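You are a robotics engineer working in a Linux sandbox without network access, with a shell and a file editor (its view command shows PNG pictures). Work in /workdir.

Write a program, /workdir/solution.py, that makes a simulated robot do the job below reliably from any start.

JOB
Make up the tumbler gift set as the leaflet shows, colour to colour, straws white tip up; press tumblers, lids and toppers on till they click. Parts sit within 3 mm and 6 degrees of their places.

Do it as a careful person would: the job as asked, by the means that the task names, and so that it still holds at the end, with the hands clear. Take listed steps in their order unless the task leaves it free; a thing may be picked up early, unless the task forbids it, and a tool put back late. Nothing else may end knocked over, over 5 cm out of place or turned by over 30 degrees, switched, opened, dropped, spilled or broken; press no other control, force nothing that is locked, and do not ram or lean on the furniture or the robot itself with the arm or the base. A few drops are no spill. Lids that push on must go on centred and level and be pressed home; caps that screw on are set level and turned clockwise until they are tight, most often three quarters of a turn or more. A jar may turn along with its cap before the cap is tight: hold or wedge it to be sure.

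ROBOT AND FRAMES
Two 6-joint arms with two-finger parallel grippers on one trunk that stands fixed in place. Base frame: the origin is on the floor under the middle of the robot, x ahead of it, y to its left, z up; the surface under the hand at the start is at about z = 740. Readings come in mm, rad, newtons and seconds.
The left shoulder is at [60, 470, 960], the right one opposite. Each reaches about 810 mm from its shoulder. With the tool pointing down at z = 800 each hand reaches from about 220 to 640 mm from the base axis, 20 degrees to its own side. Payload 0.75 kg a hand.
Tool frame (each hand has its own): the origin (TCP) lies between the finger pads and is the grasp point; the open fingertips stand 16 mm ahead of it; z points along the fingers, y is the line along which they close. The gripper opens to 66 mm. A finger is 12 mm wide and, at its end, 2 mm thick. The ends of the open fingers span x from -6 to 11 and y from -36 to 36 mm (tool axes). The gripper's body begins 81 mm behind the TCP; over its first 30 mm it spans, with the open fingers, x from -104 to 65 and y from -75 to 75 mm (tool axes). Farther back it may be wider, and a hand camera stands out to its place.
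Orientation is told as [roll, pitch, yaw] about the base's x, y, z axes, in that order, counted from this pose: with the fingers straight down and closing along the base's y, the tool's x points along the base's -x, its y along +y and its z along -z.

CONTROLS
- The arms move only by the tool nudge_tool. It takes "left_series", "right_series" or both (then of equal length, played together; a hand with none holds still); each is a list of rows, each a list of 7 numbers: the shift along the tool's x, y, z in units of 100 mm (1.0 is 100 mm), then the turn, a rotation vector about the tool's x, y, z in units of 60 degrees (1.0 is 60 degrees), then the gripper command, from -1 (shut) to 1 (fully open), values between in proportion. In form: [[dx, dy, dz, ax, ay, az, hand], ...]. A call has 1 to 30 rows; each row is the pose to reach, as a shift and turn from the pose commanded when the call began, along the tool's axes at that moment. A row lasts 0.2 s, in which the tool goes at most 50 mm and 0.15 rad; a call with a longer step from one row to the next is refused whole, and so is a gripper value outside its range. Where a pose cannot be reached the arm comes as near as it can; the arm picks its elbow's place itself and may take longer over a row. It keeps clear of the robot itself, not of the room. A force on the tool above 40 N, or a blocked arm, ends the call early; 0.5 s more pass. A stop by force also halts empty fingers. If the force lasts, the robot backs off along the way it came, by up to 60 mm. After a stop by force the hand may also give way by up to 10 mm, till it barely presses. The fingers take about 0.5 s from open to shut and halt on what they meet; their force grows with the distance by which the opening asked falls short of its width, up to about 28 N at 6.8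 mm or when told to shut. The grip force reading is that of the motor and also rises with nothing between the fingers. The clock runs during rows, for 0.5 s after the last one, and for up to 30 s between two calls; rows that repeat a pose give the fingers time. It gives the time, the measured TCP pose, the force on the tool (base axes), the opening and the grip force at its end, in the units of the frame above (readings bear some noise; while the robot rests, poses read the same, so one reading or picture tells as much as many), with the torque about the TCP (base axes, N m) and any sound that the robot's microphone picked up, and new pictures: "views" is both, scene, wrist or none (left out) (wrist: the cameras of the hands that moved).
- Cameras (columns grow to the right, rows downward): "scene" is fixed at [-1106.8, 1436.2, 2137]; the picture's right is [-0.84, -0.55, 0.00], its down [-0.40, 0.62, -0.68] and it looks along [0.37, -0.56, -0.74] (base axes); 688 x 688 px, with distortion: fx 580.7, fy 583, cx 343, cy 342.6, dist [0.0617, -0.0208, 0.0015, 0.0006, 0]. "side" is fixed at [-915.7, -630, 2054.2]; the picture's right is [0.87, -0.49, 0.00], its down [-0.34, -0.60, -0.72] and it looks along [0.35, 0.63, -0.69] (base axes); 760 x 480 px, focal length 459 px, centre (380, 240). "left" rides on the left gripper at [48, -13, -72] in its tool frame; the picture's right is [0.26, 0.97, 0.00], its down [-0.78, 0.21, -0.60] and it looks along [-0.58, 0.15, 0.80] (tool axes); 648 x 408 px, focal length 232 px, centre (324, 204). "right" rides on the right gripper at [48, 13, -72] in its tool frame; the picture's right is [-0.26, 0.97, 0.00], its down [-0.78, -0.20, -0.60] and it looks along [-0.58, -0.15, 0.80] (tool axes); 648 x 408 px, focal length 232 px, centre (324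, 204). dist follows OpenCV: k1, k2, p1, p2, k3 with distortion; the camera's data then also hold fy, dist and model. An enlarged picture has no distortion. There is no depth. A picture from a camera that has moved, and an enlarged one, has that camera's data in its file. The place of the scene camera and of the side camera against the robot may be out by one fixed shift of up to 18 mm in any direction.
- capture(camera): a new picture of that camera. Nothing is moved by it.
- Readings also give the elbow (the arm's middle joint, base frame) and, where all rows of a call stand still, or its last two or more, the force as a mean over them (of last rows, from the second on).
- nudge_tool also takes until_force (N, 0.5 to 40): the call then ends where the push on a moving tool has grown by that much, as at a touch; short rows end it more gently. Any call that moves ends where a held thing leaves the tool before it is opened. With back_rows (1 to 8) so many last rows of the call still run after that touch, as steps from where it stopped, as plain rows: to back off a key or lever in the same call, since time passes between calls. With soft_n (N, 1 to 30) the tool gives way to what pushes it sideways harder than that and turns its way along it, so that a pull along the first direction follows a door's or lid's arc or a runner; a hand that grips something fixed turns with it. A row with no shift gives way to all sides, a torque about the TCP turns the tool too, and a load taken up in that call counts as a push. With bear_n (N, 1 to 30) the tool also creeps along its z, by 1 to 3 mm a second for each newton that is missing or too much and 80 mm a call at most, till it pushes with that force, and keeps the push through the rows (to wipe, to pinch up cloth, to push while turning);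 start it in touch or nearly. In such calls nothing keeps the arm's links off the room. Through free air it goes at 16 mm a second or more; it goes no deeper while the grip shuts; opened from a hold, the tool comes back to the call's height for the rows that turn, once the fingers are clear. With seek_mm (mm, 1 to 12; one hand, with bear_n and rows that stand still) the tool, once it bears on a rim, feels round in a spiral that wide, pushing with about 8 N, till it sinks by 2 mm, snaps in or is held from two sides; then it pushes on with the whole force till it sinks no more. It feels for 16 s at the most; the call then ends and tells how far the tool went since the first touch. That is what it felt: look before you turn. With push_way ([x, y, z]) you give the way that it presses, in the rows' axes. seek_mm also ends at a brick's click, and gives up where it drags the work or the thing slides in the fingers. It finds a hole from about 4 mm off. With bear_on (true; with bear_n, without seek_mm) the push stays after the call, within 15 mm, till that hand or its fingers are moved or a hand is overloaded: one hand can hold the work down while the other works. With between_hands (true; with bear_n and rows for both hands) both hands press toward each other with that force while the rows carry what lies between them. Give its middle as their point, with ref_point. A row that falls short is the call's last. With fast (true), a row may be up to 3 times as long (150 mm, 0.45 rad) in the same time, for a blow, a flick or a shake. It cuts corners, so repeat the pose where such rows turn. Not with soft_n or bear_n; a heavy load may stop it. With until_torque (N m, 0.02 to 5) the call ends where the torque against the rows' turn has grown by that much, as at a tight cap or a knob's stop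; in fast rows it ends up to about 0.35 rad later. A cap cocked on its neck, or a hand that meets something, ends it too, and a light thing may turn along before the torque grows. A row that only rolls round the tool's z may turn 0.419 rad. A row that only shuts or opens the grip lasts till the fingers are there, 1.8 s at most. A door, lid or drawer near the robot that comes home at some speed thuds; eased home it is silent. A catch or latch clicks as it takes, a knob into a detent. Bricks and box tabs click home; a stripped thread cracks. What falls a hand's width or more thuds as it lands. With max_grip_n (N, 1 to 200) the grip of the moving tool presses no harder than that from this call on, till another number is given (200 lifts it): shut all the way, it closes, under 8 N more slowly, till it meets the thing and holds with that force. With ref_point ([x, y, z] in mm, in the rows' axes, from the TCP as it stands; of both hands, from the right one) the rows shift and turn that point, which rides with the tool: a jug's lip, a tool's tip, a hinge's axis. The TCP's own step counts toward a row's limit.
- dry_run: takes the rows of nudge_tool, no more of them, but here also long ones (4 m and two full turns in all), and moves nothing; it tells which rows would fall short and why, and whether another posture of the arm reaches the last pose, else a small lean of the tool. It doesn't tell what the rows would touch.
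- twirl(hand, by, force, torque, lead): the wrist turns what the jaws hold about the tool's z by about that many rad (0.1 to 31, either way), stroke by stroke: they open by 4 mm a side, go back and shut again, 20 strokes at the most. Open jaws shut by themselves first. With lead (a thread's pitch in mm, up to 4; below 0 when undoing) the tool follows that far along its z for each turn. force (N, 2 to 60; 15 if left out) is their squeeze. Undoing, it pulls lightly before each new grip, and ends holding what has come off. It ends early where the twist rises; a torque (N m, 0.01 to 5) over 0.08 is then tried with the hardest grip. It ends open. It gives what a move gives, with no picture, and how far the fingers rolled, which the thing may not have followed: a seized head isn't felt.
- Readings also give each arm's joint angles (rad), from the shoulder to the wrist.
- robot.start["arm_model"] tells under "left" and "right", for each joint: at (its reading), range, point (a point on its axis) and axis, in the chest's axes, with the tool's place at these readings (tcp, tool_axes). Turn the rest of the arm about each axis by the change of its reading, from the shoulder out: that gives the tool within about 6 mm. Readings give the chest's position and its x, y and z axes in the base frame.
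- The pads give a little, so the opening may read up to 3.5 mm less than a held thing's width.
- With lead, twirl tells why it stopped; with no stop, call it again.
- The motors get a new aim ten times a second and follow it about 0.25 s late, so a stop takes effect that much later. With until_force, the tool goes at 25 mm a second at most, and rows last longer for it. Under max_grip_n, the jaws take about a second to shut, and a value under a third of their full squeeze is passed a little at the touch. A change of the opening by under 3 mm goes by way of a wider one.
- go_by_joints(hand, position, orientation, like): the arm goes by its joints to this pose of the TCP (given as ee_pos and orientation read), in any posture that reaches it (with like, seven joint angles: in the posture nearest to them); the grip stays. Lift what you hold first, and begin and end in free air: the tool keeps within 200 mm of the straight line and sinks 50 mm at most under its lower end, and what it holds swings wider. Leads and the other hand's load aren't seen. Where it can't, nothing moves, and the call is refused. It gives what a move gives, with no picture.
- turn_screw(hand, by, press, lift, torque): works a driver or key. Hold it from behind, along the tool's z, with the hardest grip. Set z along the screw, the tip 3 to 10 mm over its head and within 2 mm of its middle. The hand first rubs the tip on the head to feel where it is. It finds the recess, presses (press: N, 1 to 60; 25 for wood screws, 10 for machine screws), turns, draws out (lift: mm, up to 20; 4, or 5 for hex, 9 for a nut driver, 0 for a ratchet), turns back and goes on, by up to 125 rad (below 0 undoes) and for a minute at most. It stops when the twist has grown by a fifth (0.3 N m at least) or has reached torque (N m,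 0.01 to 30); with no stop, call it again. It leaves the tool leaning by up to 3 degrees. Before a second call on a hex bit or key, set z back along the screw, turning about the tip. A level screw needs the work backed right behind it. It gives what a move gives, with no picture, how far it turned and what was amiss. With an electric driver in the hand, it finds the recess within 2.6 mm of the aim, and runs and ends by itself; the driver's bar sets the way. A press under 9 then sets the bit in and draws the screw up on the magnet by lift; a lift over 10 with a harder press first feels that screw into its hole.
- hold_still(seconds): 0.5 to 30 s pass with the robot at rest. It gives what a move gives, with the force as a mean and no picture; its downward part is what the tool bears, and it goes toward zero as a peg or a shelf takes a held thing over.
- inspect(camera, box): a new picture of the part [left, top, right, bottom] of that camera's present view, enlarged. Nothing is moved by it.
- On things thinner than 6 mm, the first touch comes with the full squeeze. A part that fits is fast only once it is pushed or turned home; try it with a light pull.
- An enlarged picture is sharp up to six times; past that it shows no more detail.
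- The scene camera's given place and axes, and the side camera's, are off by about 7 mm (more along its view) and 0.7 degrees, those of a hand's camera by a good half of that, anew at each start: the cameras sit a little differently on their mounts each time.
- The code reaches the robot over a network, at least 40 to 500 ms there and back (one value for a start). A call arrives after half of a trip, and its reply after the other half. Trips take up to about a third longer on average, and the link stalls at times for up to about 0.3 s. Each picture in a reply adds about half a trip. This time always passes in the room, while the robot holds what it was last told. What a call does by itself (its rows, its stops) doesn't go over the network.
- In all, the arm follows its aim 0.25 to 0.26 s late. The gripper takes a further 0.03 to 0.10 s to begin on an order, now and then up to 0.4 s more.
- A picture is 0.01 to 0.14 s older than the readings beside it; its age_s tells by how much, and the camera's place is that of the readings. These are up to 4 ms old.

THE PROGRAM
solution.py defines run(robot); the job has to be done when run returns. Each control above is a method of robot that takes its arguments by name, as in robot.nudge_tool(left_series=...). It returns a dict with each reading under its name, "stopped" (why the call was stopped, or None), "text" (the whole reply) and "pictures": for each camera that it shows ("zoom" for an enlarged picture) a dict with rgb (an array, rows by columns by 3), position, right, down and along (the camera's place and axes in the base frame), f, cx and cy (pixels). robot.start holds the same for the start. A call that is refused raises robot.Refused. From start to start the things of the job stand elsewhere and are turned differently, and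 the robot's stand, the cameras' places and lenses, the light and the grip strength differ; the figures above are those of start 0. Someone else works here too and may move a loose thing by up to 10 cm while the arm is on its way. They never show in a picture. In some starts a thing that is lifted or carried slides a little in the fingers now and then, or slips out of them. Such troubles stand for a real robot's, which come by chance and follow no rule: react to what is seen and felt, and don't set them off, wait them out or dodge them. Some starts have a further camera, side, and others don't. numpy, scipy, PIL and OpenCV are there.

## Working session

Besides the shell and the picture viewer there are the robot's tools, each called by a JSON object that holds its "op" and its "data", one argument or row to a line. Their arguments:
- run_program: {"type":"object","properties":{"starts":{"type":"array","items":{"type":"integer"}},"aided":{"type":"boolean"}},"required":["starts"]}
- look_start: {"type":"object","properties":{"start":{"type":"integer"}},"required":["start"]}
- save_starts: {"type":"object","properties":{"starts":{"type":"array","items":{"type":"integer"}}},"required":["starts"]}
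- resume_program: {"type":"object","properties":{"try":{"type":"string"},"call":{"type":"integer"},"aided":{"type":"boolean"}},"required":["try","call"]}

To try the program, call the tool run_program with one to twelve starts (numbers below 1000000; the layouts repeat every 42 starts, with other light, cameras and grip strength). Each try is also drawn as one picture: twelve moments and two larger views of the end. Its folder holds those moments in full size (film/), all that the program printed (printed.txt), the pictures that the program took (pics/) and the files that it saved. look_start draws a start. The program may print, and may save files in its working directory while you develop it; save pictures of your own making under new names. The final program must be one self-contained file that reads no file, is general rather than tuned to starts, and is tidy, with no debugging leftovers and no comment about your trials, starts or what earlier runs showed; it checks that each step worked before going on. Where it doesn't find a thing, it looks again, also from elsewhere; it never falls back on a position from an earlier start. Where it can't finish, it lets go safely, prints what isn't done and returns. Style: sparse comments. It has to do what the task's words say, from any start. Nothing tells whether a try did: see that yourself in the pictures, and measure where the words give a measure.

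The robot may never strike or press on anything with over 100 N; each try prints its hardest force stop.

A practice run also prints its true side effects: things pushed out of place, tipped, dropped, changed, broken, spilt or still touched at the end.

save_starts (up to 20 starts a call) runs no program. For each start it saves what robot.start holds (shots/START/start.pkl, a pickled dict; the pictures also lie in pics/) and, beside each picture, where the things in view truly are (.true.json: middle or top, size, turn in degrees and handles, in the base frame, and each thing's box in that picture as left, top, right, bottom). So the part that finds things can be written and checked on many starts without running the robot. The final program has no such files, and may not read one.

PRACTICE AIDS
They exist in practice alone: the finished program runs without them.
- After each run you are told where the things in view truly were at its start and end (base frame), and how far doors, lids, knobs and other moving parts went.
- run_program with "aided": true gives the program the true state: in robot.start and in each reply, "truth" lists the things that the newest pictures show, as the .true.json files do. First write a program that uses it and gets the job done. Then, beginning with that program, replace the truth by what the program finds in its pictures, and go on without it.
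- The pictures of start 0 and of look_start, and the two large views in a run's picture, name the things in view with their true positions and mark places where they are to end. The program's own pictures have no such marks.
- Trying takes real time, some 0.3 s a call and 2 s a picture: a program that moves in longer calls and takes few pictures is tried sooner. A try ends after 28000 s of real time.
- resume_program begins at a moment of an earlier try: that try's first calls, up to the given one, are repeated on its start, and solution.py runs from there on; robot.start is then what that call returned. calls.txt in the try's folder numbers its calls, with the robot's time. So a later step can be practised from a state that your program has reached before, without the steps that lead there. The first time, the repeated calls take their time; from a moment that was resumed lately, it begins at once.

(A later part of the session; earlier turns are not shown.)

View /workdir/pics/a.png

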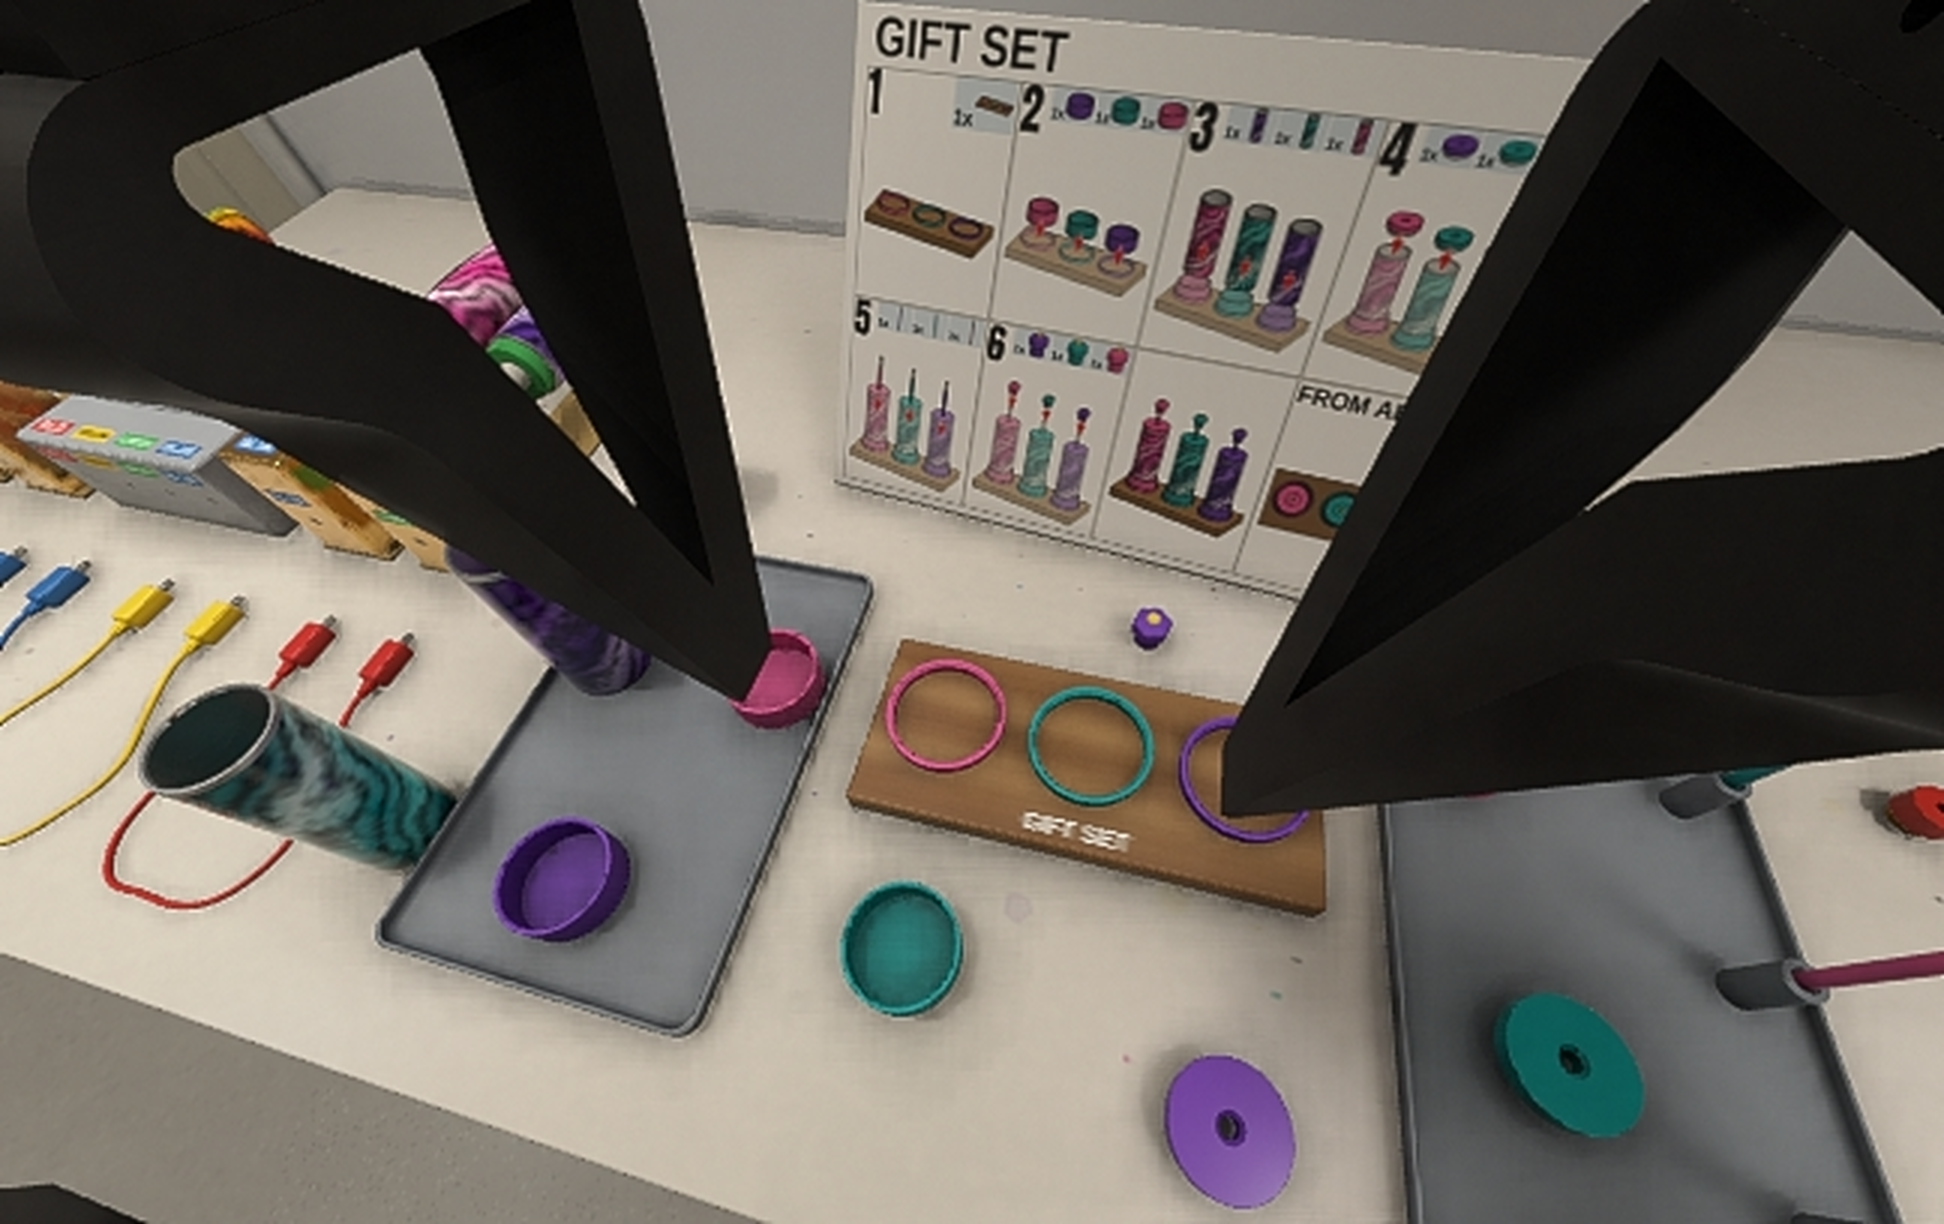

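View /workdir/pics/b.png

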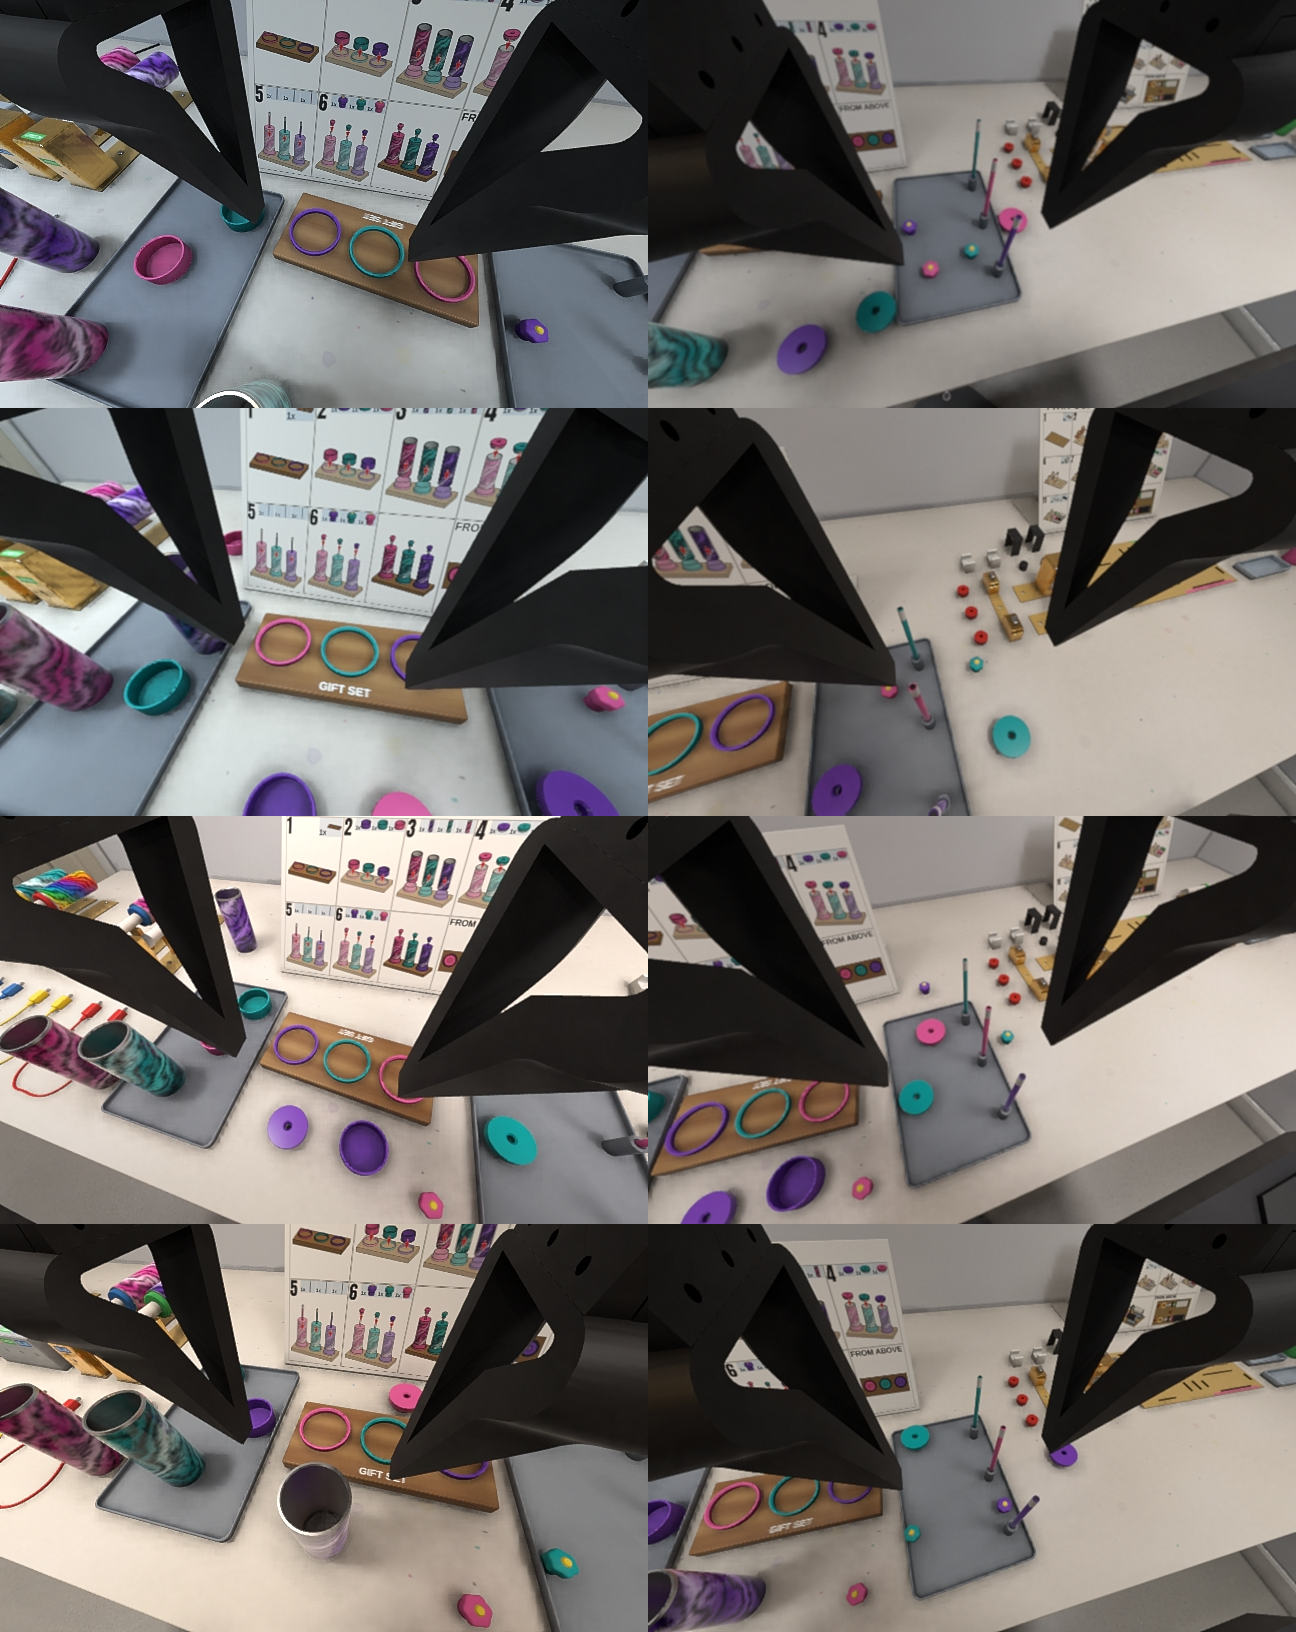

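```bash
mkdir -p /workdir/dev; cd /workdir; cat > dev/base.py <<'E'
import numpy as np, pickle, time, os
from scipy.spatial.transform import Rotation as Rot
R0=np.diag([-1.,1.,-1.])
def rv(v): return Rot.from_rotvec(v).as_matrix()
def lg(R): return Rot.from_matrix(R).as_rotvec()
def ori2R(o): return Rot.from_euler('xyz',o).as_matrix()@R0
def R2ori(R): return Rot.from_matrix(R@R0).as_euler('xyz')
def toolR(yaw,tilt,roll=0.):
    return rv([0,0,np.radians(yaw)])@rv([0,-np.radians(tilt),0])@R0@rv([0,0,np.radians(roll)])
class Bot:
    def __init__(s,robot):
        s.r=robot; s.last=robot.start; s.log=[('start',{},robot.start)]
        s.cmd={h:s.pose(h) for h in('left','right')}
        s.grip={'left':1.,'right':1.}
    def pose(s,h): return np.array(s.last[h+'_ee_pos'],float),ori2R(s.last[h+'_orientation'])
    def call(s,name,**k):
        t=time.time(); o=getattr(s.r,name)(**k); s.log.append((name,k,o)); o['wall']=time.time()-t
        if 'left_ee_pos' in o: s.last=o
        return o
    def path(s,h,poses,grips=None,**k):
        p0,Ra=s.cmd[h]; rows=[]
        for i,(p,R) in enumerate(poses):
            g=s.grip[h] if grips is None else grips[i]
            rows.append([*map(float,Ra.T@(p-p0)/100),*map(float,lg(Ra.T@R)/np.radians(60)),float(g)])
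        o=s.call('nudge_tool',**{h+'_series':rows},**k)
        s.cmd[h]=poses[-1]; s.grip[h]=g
        if o['stopped']: print('STOP',o['stopped']); s.cmd[h]=s.pose(h)
        return o
    def go(s,h,p=None,R=None,step=35,hold=0,grip=None,**k):
        p0,Ra=s.cmd[h]; p=p0 if p is None else np.array(p,float); R=Ra if R is None else R
        w=lg(Ra.T@R); n=max(1,int(np.ceil(max(np.linalg.norm(p-p0)/step,np.linalg.norm(w)/0.13))))
        if grip is not None: s.grip[h]=grip
        ps=[(p0+(p-p0)*(i+1)/n,Ra@rv(w*(i+1)/n)) for i in range(n)]+[(p,R)]*hold
        while len(ps)>30:
            o=s.path(h,ps[:25]); ps=ps[25:]
        return s.path(h,ps,**k)
    def show(s,h,tag=''):
        p,R=s.pose(h); c,Rc=s.cmd[h]; o=s.last
        print(tag,'t',o['time_s'],'p',p,'err',np.round(p-c,1),'rot',np.round(np.degrees(lg(R@Rc.T)),1),'F',o[h+'_wrist_force'],'gap',o[h+'_finger_gap'],o[h+'_gripper_force'],'q',o[h+'_joint angles'])
    def zoom(s,h,P,half=54):
        c=s.call('capture',camera=h)['pictures'][h]
        return s.zoomc(h,c,P,half)
    def zoomc(s,h,c,P,half=54):
        d=np.array(P)-c['position']; z=d@c['along']; u=c['cx']+c['f']*(d@c['right'])/z; v=c['cy']+c['f']*(d@c['down'])/z
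        hv=half*408/648; u=np.clip(u,half,648-half); v=np.clip(v,hv,408-hv)
        return s.call('inspect',camera=h,box=[int(u-half),int(v-hv),int(u+half),int(v+hv)])
    def truth(s):
        T={}
        for n,k,o in s.log:
            tr=o.get('truth')
            if tr:
                for t in (tr['things'] if isinstance(tr,dict) else tr): T[t['name']]=t
        return T
    def save(s): pickle.dump(s.log,open('log.pkl','wb'))
E
cat dev/base.py > solution.py; cat >> solution.py <<'E'
def run(robot):
    b=Bot(robot)
    try:
        print(os.getcwd(), str(robot.start.get('truth'))[:600])
        o=b.call('inspect',camera='left',box=[150,220,390,408]); print(o['text']); print({k:(v if k!='rgb' else v.shape) for k,v in o['pictures']['zoom'].items()})
        o=b.call('inspect',camera='left',box=[200,90,380,200]); print({k:(v if k!='rgb' else v.shape) for k,v in o['pictures']['zoom'].items()})
        o=b.call('inspect',camera='left',box=[200,90,300,190]); print({k:(v if k!='rgb' else v.shape) for k,v in o['pictures']['zoom'].items()})
        o=b.call('inspect',camera='left',box=[0,0,648,408]); print({k:(v if k!='rgb' else v.shape) for k,v in o['pictures']['zoom'].items()})
        o=b.call('inspect',camera='scene',box=[40,110,300,320]); print({k:(v if k!='rgb' else v.shape) for k,v in o['pictures']['zoom'].items()})
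        o=b.go('left',[480,200,900],toolR(0,20),views='wrist'); b.show('left'); print(o['text'])
        o=b.go('left',[500,190,800],toolR(0,25),views='wrist'); b.show('left')
        b.zoomc('left',o['pictures']['left'],[577,173,752],80)
        b.go('left',[400,200,950],toolR(0,0)); b.show('left')
        b.go('right',[330,-250,1000],toolR(40,30)); b.show('right')
        o=b.go('right',[330,-230,900],toolR(45,40),views='wrist'); b.show('right')
        b.zoomc('right',o['pictures']['right'],[435,-126,890],100)
        b.zoomc('right',o['pictures']['right'],[435,-126,770],100)
        o=b.go('right',[345,-280,790],toolR(-30,25),views='wrist'); b.show('right')
        b.zoomc('right',o['pictures']['right'],[388,-309,752],100)
        b.go('right',[330,-250,1000],toolR(0,0)); b.show('right')
        o=b.go('left',[320,200,900],toolR(-70,20)); b.show('left')
        o=b.go('left',[310,170,800],toolR(-80,30),views='wrist'); b.show('left')
        b.zoomc('left',o['pictures']['left'],[319,113,749],140)
        o=b.call('dry_run',left_series=[[0,0,5,0,0,0,1]]); print(o['text'])
        o=b.go('left',[320,200,950],toolR(-70,20)); b.show('left')
        o=b.call('inspect',camera='scene',box=[100,50,260,260])
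        print([(n,round(o.get('wall',0),2)) for n,k,o in b.log])
    finally: b.save()
E
```

```text
(no output)
```

{"op": "run_program", "data": {
  "starts": [0],
  "aided": true
}}

```text
start 0: the program ran to its end; ended at 28 s after 22 calls; force stops 0; side effects: none; picture: runs/003_start0/film.png
truly, at the start (base frame, mm): gift stand middle [475.0, 200.0, 755.0], turned -90.0 degrees; pink boot middle [484.0, 401.0, 757.0], turned 23.0 degrees; pink straw middle [435.0, -126.0, 826.0], turned -90.0 degrees; teal boot middle [355.0, 275.0, 753.0], turned 25.0 degrees; teal straw middle [530.0, -126.0, 826.0], turned -90.0 degrees; purple boot middle [343.0, 464.0, 757.0], turned 113.0 degrees; purple straw middle [340.0, -126.0, 826.0], turned -90.0 degrees; pink skinny tumbler middle [618.0, 534.0, 805.0], turned -15.0 degrees; pink straw lid middle [530.0, -8.0, 753.0], turned -90.0 degrees; pink straw topper middle [601.0, -94.0, 752.0], turned 67.0 degrees; teal skinny tumbler middle [350.0, 582.0, 805.0], turned 171.0 degrees; teal straw lid middle [381.0, -33.0, 753.0], turned 106.0 degrees; teal straw topper middle [388.0, -309.0, 752.0], turned 125.0 degrees; purple skinny tumbler middle [477.0, 520.0, 809.0], turned -38.0 degrees; purple straw lid middle [319.0, 113.0, 749.0], turned 46.0 degrees; purple straw topper middle [577.0, 173.0, 752.0], turned 134.0 degrees
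truly, at the end (base frame, mm): gift stand middle [475.0, 200.0, 755.0], turned -90.0 degrees; pink boot middle [484.0, 401.0, 757.0], turned 23.0 degrees; pink straw middle [435.0, -126.0, 826.0], turned -90.0 degrees; teal boot middle [355.0, 275.0, 753.0], turned 25.0 degrees; teal straw middle [530.0, -126.0, 826.0], turned -90.0 degrees; purple boot middle [343.0, 464.0, 757.0], turned 113.0 degrees; purple straw middle [340.0, -126.0, 826.0], turned -90.0 degrees; pink skinny tumbler middle [618.0, 534.0, 805.0], turned -15.0 degrees; pink straw lid middle [530.0, -8.0, 753.0], turned -90.0 degrees; pink straw topper middle [601.0, -94.0, 752.0], turned 67.0 degrees; teal skinny tumbler middle [350.0, 582.0, 805.0], turned 171.0 degrees; teal straw lid middle [381.0, -33.0, 753.0], turned 106.0 degrees; teal straw topper middle [388.0, -309.0, 752.0], turned 125.0 degrees; purple skinny tumbler middle [477.0, 520.0, 809.0], turned -38.0 degrees; purple straw lid middle [319.0, 113.0, 749.0], turned 46.0 degrees; purple straw topper middle [577.0, 173.0, 752.0], turned 134.0 degrees
8]
right_ee_pos: [329.9, -124.9, 1007.6]
right_orientation: [-0.014, 0.012, 0.004]
right_wrist_force: [-0.4, 2.3, 0.2]
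right_torque: [0.03, -0.04, -0.03]
right_finger_gap: 66.0
right_gripper_force: 0.0
right_joint angles: [0.908, 0.29, 0.0, 1.36, 0.002, 1.511, 0.902]
right_elbow: [148.0, -356.4, 1229.9]
left joints allow a turn about the tool's z of: [3.84, -2.269]
chest position: [-0.1, 0.2, 960.2]
chest axes: [[1.0, 0.0, 0.0], [0.0, 1.0, 0.0], [0.0, 0.0, 1.0]]
 t 6.9 p [504.8 190.6 806.9] err [4.8 0.6 6.9] rot [-0.5  0.1  0.3] F [1.3, 0.1, 2.4] gap 66.2 0.1 q [0.658, 0.604, 0.0, 1.63, -0.463, 0.604, 1.005]
 t 9.9 p [399.2 204.6 941.4] err [-0.8  4.6 -8.6] rot [0.8 1.1 0.5] F [-1.6, 0.5, -4.9] gap 66.2 0.0 q [0.663, 0.311, 0.0, 1.553, 0.0, 1.302, 0.672]
 t 12.3 p [ 328.9 -248.   998.3] err [-1.1  2.  -1.7] rot [0.2 0.2 0.1] F [5.0, 6.2, 2.1] gap 66.0 0.0 q [0.682, -0.316, 0.0, 2.197, 0.019, 0.737, -0.028]
 t 14.2 p [ 332.1 -228.3  904.9] err [2.1 1.7 4.9] rot [ 0.7 -0.4 -0.2] F [1.2, -0.9, 3.4] gap 66.0 0.0 q [0.693, -0.134, 0.0, 2.477, 0.588, 0.108, -0.651]
 t 16.9 p [ 333.3 -232.4  897.1] err [-11.7  47.6 107.1] rot [  2.8 -15.9  69.6] F [1.1, -0.6, 3.2] gap 66.0 0.1 q [0.709, -0.117, 0.0, 2.485, 0.183, 0.073, -0.164]
 t 20.0 p [ 259.6 -274.2 1084.2] err [-70.4 -24.2  84.2] rot [  2.3 -15.1  69.2] F [1.2, 0.2, -3.3] gap 66.0 0.1 q [0.778, -0.424, 0.0, 1.929, -0.005, 1.388, -0.436]
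 t 22.9 p [320.7 198.9 901. ] err [ 0.7 -1.1  1. ] rot [0.3 0.2 0.4] F [6.8, -5.0, -0.7] gap 66.2 0.1 q [0.719, 0.028, 0.0, 2.142, 0.258, 0.686, -0.672]
 t 24.4 p [312.5 166.5 806.6] err [ 2.5 -3.5  6.6] rot [-0.3 -0.9 -0.3] F [0.9, -2.0, 3.2] gap 66.2 0.0 q [0.719, 0.297, 0.0, 2.262, 1.145, 0.347, -1.74]
left hand would fall short: row 1 (row 1: joint 2 at its end (1 is at the shoulder); short by 221.0 mm and 0.0 rad; no clear posture reaches the last pose from here)
 t 27.5 p [317.5 199.8 942. ] err [-2.5 -0.2 -8. ] rot [ 0.5  0.6 -0.7] F [-0.9, -0.4, -5.7] gap 66.2 0.0 q [0.717, -0.047, 0.0, 2.073, 0.23, 0.838, -0.648]
[('start', 0), ('inspect', 1.73), ('inspect', 1.18), ('inspect', 0.94), ('inspect', 1.09), ('inspect', 2.28), ('nudge_tool', 2.76), ('nudge_tool', 2.92), ('inspect', 1.23), ('nudge_tool', 1.47), ('nudge_tool', 1.61), ('nudge_tool', 2.83), ('inspect', 1.02), ('inspect', 1.02), ('nudge_tool', 2.02), ('inspect', 1.27), ('nudge_tool', 2.65), ('nudge_tool', 2.18), ('nudge_tool', 2.83), ('inspect', 1.03), ('dry_run', 0.49), ('nudge_tool', 1.46), ('inspect', 1.67)]
```

```bash
cd /workdir; ls -R runs/003_start0; head -c 5000 runs/003_start0/printed.txt; cat runs/003_start0/calls.txt | cut -c1-200
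```

```text
runs/003_start0:
calls.txt
film
film.png
log.pkl
pics
printed.txt
solution.py

runs/003_start0/film:
00_0s.png
01_0s.png
02_5s.png
03_5s.png
04_12s.png
05_12s.png
06_17s.png
07_17s.png
08_23s.png
09_23s.png
10_28s.png
11_28s.png

runs/003_start0/pics:
000_left.json
000_left.png
000_right.json
000_right.png
000_scene.json
000_scene.png
000_side.json
000_side.png
001_zoom.json
001_zoom.png
002_zoom.json
002_zoom.png
003_zoom.json
003_zoom.png
004_zoom.json
004_zoom.png
005_zoom.json
005_zoom.png
006_left.json
006_left.png
008_left.json
008_left.png
009_zoom.json
009_zoom.png
013_right.json
013_right.png
014_zoom.json
014_zoom.png
015_zoom.json
015_zoom.png
016_right.json
016_right.png
017_zoom.json
017_zoom.png
022_left.json
022_left.png
023_zoom.json
023_zoom.png
026_zoom.json
026_zoom.png
/workdir/runs/003_start0 [{'name': 'gift stand', 'centre': [475.0, 200.0, 755.0], 'size': [260.0, 110.0, 30.0], 'yaw': -90.0, 'tilt': 0, 'foot_top_z': [740.0, 770.0]}, {'name': 'pink boot', 'centre': [484.0, 401.0, 757.0], 'size': [60.0, 60.0, 26.0], 'yaw': 23.0, 'tilt': 0, 'foot_top_z': [744.0, 770.0]}, {'name': 'pink straw', 'centre': [435.0, -126.0, 826.0], 'size': [8.0, 8.0, 165.0], 'yaw': -90.0, 'tilt': 0, 'foot_top_z': [744.0, 909.0]}, {'name': 'teal boot', 'centre': [355.0, 275.0, 753.0], 'size': [60.0, 60.0, 26.0], 'yaw': 25.0, 'tilt': 0, 'foot_top_z': [740.0, 766.0]}, {'name': 'teal straw', 'centre': [530.0, 
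2.17 times; it has an f, cx and cy of its own
{'position': array([ 306.9,  206.9, 1142.3]), 'right': array([-0.2534,  0.9672,  0.0164]), 'down': array([0.7873, 0.1964, 0.5845]), 'along': array([ 0.5621,  0.161 , -0.8112]), 'f': 502.8, 'cx': 441.2, 'cy': -34.7, 'age_s': 0.053, 'rgb': (408, 648, 3)}
{'position': array([ 306.9,  207. , 1142.2]), 'right': array([-0.2534,  0.9672,  0.0168]), 'down': array([0.7871, 0.1961, 0.5848]), 'along': array([ 0.5624,  0.1614, -0.811 ]), 'f': 834.1, 'cx': 446.4, 'cy': 416.4, 'age_s': 0.043, 'rgb': (408, 648, 3)}
{'position': array([ 306.9,  207. , 1142.2]), 'right': array([-0.2534,  0.9672,  0.0169]), 'down': array([0.7871, 0.1961, 0.5848]), 'along': array([ 0.5624,  0.1615, -0.811 ]), 'f': 945.3, 'cx': 625.9, 'cy': 465.1, 'age_s': 0.043, 'rgb': (408, 648, 3)}
{'position': array([ 306.9,  207. , 1142.2]), 'right': array([-0.2534,  0.9672,  0.0169]), 'down': array([0.7871, 0.196 , 0.5848]), 'along': array([ 0.5624,  0.1615, -0.811 ]), 'f': 231.7, 'cx': 324.0, 'cy': 204.0, 'age_s': 0.022, 'rgb': (408, 648, 3)}
{'position': array([-1106.8,  1436.2,  2137. ]), 'right': array([-0.8367, -0.5477,  0.    ]), 'down': array([-0.404 ,  0.6171, -0.6753]), 'along': array([ 0.3699, -0.565 , -0.7375]), 'f': 1559.6, 'cx': 802.6, 'cy': 682.8, 'age_s': 0.026, 'rgb': (688, 688, 3)}
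 t 5.2 p [478.7 198.5 903.7] err [-1.3 -1.5  3.7] rot [-0.2  0.2 -0.4] F [-2.1, 0.9, 2.9] gap 66.2 0.1 q [0.656, 0.391, 0.0, 1.602, -0.264, 0.885, 0.791]
time_s: 5.2
left_ee_pos: [478.7, 198.5, 903.7]
left_orientation: [-0.004, -0.345, -0.005]
left_wrist_force: [-2.1, 0.9, 2.9]
left_torque: [0.01, 0.1, -0.08]
left_finger_gap: 66.2
left_gripper_force: 0.1
left_joint angles: [0.656, 0.391, 0.0, 1.602, -0.264, 0.885, 0.791]
left_elbow: [191.8, 369.1, 1212.8]
right_ee_pos: [329.9, -124.9, 1007.6]
right_orientation: [-0.014, 0.012, 0.004]
right_wrist_force: [-0.4, 2.3, 0.2]
right_torque: [0.03, -0.04, -0.03]
right_finger_gap: 66.0
right_gripper_force: 0.0
right_joint angles: [0.908, 0.29, 0.0, 1.36, 0.002, 1.511, 0.902]
right_elbow: [148.0, -356.4, 1229.9]
left joints allow a turn about the tool's z of: [3.84, -2.269]
chest position: [-0.1, 0.2, 960.2]
chest axes: [[1.0, 0.0, 0.0], [0.0, 1.0, 0.0], [0.0, 0.0, 1.0]]
 t 6.9 p [504.8 190.6 806.9] err [4.8 0.6 6.9] rot [-0.5  0.1  0.3] F [1.3, 0.1, 2.4] gap 66.2 0.1 q [0.658, 0.604, 0.0, 1.63, -0.463, 0.604, 1.005]
 t 9.9 p [399.2 204.6 941.4] err [-0.8  4.6 -8.6] rot [0.8 1.1 0.5] F [-1.6, 0.5, -4.9] gap 66.2 0.0 q [0.663, 0.311, 0.0, 1.553, 0.0, 1.302, 0.672]
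 t 12.3 p [ 328.9 -248.   998.3] err [-1.1  2.  -1.7] rot [0.2 0.2 0.1] F [5.0, 6.2, 2.1] gap 66.0 0.0 q [0.682, -0.316, 0.0, 2.197, 0.019, 0.737, -0.028]
 t 14.2 p [ 332.1 -228.3  904.9] err [2.1 1.7 4.9] rot [ 0.7 -0.4 -0.2] F [1.2, -0.9, 3.4] gap 66.0 0.0 q [0.693, -0.134, 0.0, 2.477, 0.588, 0.108, -0.651]
 t 16.9 p [ 333.3 -232.4  897.1] err [-11.7  47.6 107.1] rot [  2.8 -15.9  69.6] F [1.1, -0.6, 3.2] gap 66.0 0.1 q [0.709, -0.117, 0.0, 2.485, 0.183, 0.073, -0.164]
 t 20.0 p [ 259.6 -274.2 1084.2] err [-70.4 -24.2  84.2] rot [  2.3 -15.1  69.2] F [1.2, 0.2, -3.3] gap 66.0 0.1 q [0.778, -0.424, 0.0, 1.929, -0.005, 1.388, -0.436]
 t 22.9 p [320.7 198.9 901. ] err [ 0.7 -1.1  1. ] rot [0.3 0.2 0.4] F [6.8, -5.0, -0.7] gap 66.2 0.1 q [0.719, 0.028, 0.0, 2.142, 0.258, 0.686, -0.672]
 t 24.4 p [312.5 166.5 806.6] err [ 2.5 -3.5  6.6] rot [-0.3 -0.9 -0.3] F [0.9, -2.0, 3.2] gap 66.2 0.0 q [0.719, 0.297, 0.0, 2.262, 1.145, 0.347, -1.74]
left hand would fall short: row 1 (row 1: joint 2 at its end (1 is at the shoulder); short by 221.0 mm and 0.0 rad; no clear posture reaches the last pose from here)
 t 27.5 p [317.5 199.8 942. ] err [-2.5 -0.2 -8. ] rot [ 0.5  0.6 -0.7] F [-0.9, -0.4, -5.7] gap 66.2 0.0 q [0.717, -0.047, 0.0, 2.073, 0.23, 0.838, -0.648]
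[('start', 0), ('inspect', 1.73), ('inspect', 1.18), ('inspect', 0.94), ('inspect', 1.09), ('inspect', 2.28), ('nudge_tool', 2.76), ('nudge_tool', 2.92), ('inspect', 1.23), ('nudge_tool', 1.47), ('nudge_tool', 1.61), ('nudge_tool', 2.83), ('inspect', 1.02), ('inspect', 1.02), ('nudge_tool', 2.02), ('inspect', 1.27), ('nudge_tool', 2.65), ('nudge_tool', 2.18), ('nudge_tool', 2.83), ('inspect', 1.03), ('dry_run', 0.49), ('nudge_tool', 1.46), ('inspect', 1.67)]
1 0.3 s inspect
2 0.9 s inspect
3 1.5 s inspect
4 2.1 s inspect
5 2.7 s inspect
6 5.2 s nudge_tool
7 6.9 s nudge_tool
8 7.5 s inspect
9 9.9 s nudge_tool
10 12.3 s nudge_tool
11 14.2 s nudge_tool
12 14.8 s inspect
13 15.4 s inspect
14 16.9 s nudge_tool
15 17.4 s inspect
16 20.0 s nudge_tool
17 22.9 s nudge_tool
18 24.4 s nudge_tool
19 25.0 s inspect
20 25.6 s dry_run
21 27.5 s nudge_tool
22 27.9 s inspect
```

View /workdir/runs/003_start0/film.png

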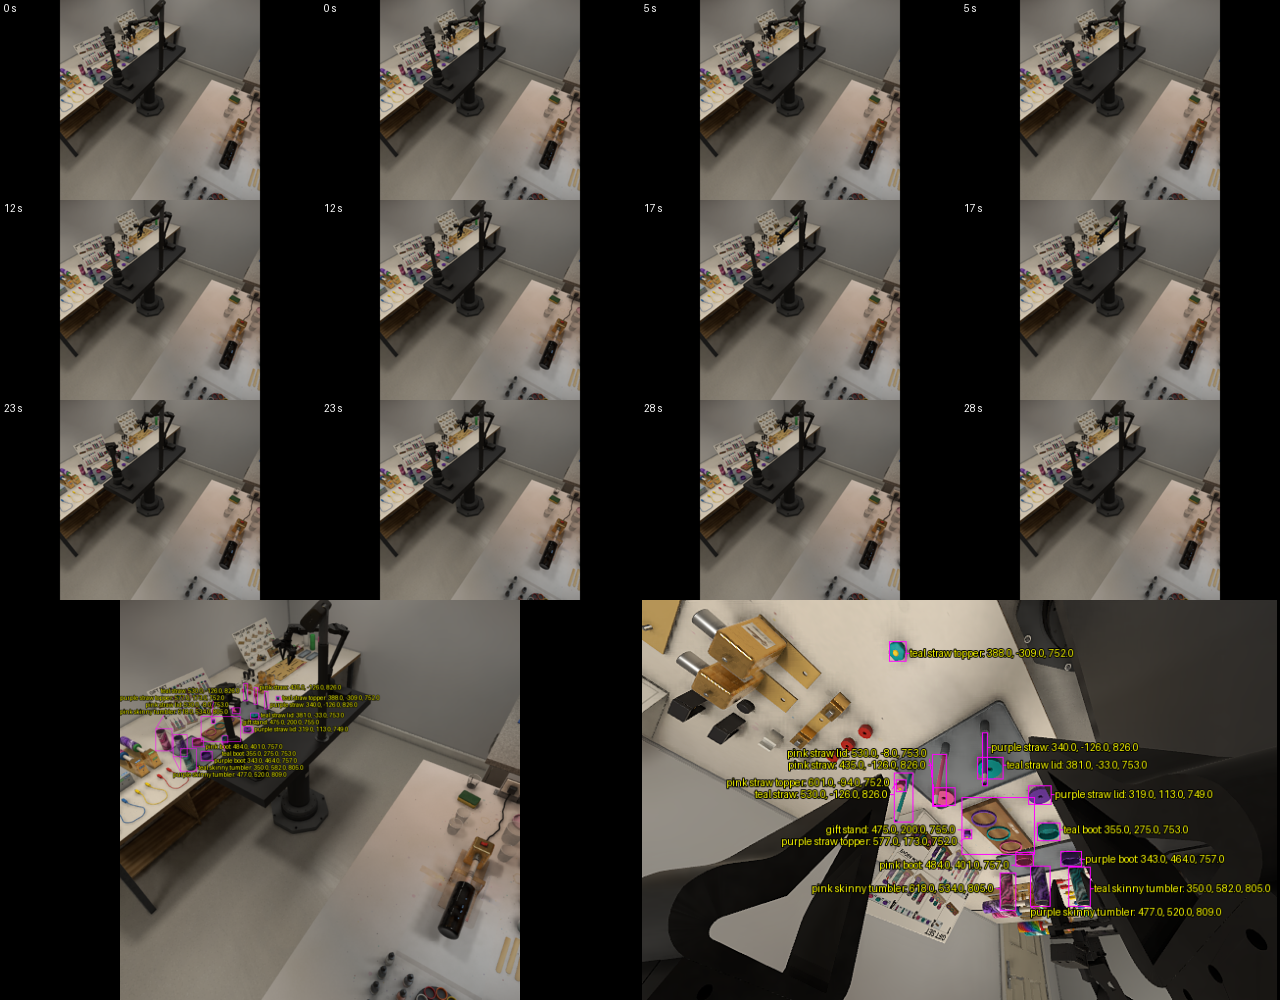

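```bash
cd /workdir; cat > dev/mont.py <<'E'
import sys
from PIL import Image, ImageDraw
def mont(files,out,cols=2,rot=True,scale=1.):
    ims=[]
    for f in files:
        m=Image.open(f).convert('RGB')
        if rot and m.size==(648,408): m=m.rotate(180)
        if scale!=1: m=m.resize((int(m.width*scale),int(m.height*scale)),Image.LANCZOS)
        ImageDraw.Draw(m).text((3,3),f.split('/')[-1],fill=(255,255,0)); ims.append(m)
    w=max(m.width for m in ims);h=max(m.height for m in ims)
    W=Image.new('RGB',(w*cols,h*((len(ims)+cols-1)//cols)))
    for i,m in enumerate(ims): W.paste(m,((i%cols)*w,(i//cols)*h))
    W.save(out)
if __name__=='__main__':
    mont(sys.argv[3:],'/workdir/pics/m.png',int(sys.argv[1]),scale=float(sys.argv[2]))
E
cd runs/003_start0; python3 ../../dev/mont.py 3 1 pics/00[12]_zoom.png pics/006_left.png pics/008_left.png pics/009_zoom.png pics/013_right.png pics/01[45]_zoom.png pics/022_left.png pics/023_zoom.png; python3 -c "
import pickle
L=pickle.load(open('log.pkl','rb'))
print(L[14][2]['text']); print(L[14][2].keys()); print(L[14][1])"
```

```text
time_s: 16.9
left_ee_pos: [399.1, 203.5, 943.6]
left_orientation: [0.01, 0.018, 0.008]
left_wrist_force: [1.0, -1.1, -3.5]
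left_torque: [0.08, -0.05, 0.1]
left_finger_gap: 66.2
left_gripper_force: 0.1
left_joint angles: [0.665, 0.307, 0.0, 1.55, 0.003, 1.306, 0.672]
left_elbow: [177.4, 378.5, 1228.5]
right_ee_pos: [333.3, -232.4, 897.1]
right_orientation: [0.03, -0.7, 0.682]
right_wrist_force: [1.1, -0.6, 3.2]
right_torque: [-0.15, 0.13, 0.1]
right_finger_gap: 66.0
right_gripper_force: 0.1
right_joint angles: [0.709, -0.117, 0.0, 2.485, 0.183, 0.073, -0.164]
right_elbow: [79.2, -452.2, 1265.6]
right hand out of reach, approached as far as the arm can: row 1 (row 1: the arm can't take that pose from this posture; short by 4.0 mm and 0.035 rad)
right joints allow a turn about the tool's z of: [3.316, -3.142]
chest position: [-0.1, 0.2, 960.2]
chest axes: [[1.0, 0.0, 0.0], [0.0, 1.0, 0.0], [0.0, 0.0, 1.0]]
dict_keys(['stopped', 'text', 'time_s', 'left_ee_pos', 'left_orientation', 'left_wrist_force', 'left_torque', 'left_finger_gap', 'left_gripper_force', 'left_joint angles', 'left_elbow', 'right_ee_pos', 'right_orientation', 'right_wrist_force', 'right_torque', 'right_finger_gap', 'right_gripper_force', 'right_joint angles', 'right_elbow', 'right hand out of reach, approached as far as the arm can', "right joints allow a turn about the tool's z of", 'chest position', 'chest axes', 'truth', 'pictures', 'wall'])
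{'right_series': [[0.0815138816183716, -0.041783582524659614, 0.06214246093142378, 0.061210172968090816, 0.019378683880216394, 0.09608072568087905, 1.0], [0.16302776323674334, -0.08356716504931942, 0.12428492186284744, 0.12242034593618178, 0.03875736776043283, 0.19216145136175825, 1.0], [0.24454164485511523, -0.12535074757397865, 0.18642738279427096, 0.18363051890427262, 0.05813605164064923, 0.2882421770426373, 1.0], [0.32605552647348696, -0.16713433009863846, 0.24856984372569463, 0.24484069187236346, 0.07751473552086559, 0.38432290272351644, 1.0], [0.40756940809185854, -0.20891791262329812, 0.3107123046571184, 0.30605086484045424, 0.09689341940108197, 0.48040362840439543, 1.0], [0.4890832897102302, -0.2507014951479577, 0.3728547655885422, 0.3672610378085452, 0.1162721032812984, 0.5764843540852747, 1.0], [0.5705971713286019, -0.29248507767261755, 0.43499722651996586, 0.42847121077663614, 0.13565078716151482, 0.6725650797661539, 1.0], [0.6521110529469736, -0.3342686601972773, 0.4971396874513895, 0.4896813837447269, 0.15502947104173115, 0.768645805447033, 1.0], [0.7336249345653454, -0.3760522427219363, 0.5592821483828131, 0.5508915567128179, 0.17440815492194758, 0.8647265311279119, 1.0], [0.8151388161837171, -0.41783582524659624, 0.6214246093142368, 0.6121017296809086, 0.19378683880216388, 0.9608072568087909, 1.0], [0.8966526978020889, -0.459619407771256, 0.6835670702456604, 0.6733119026489994, 0.21316552268238032, 1.0568879824896702, 1.0]], 'views': 'wrist'}
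```

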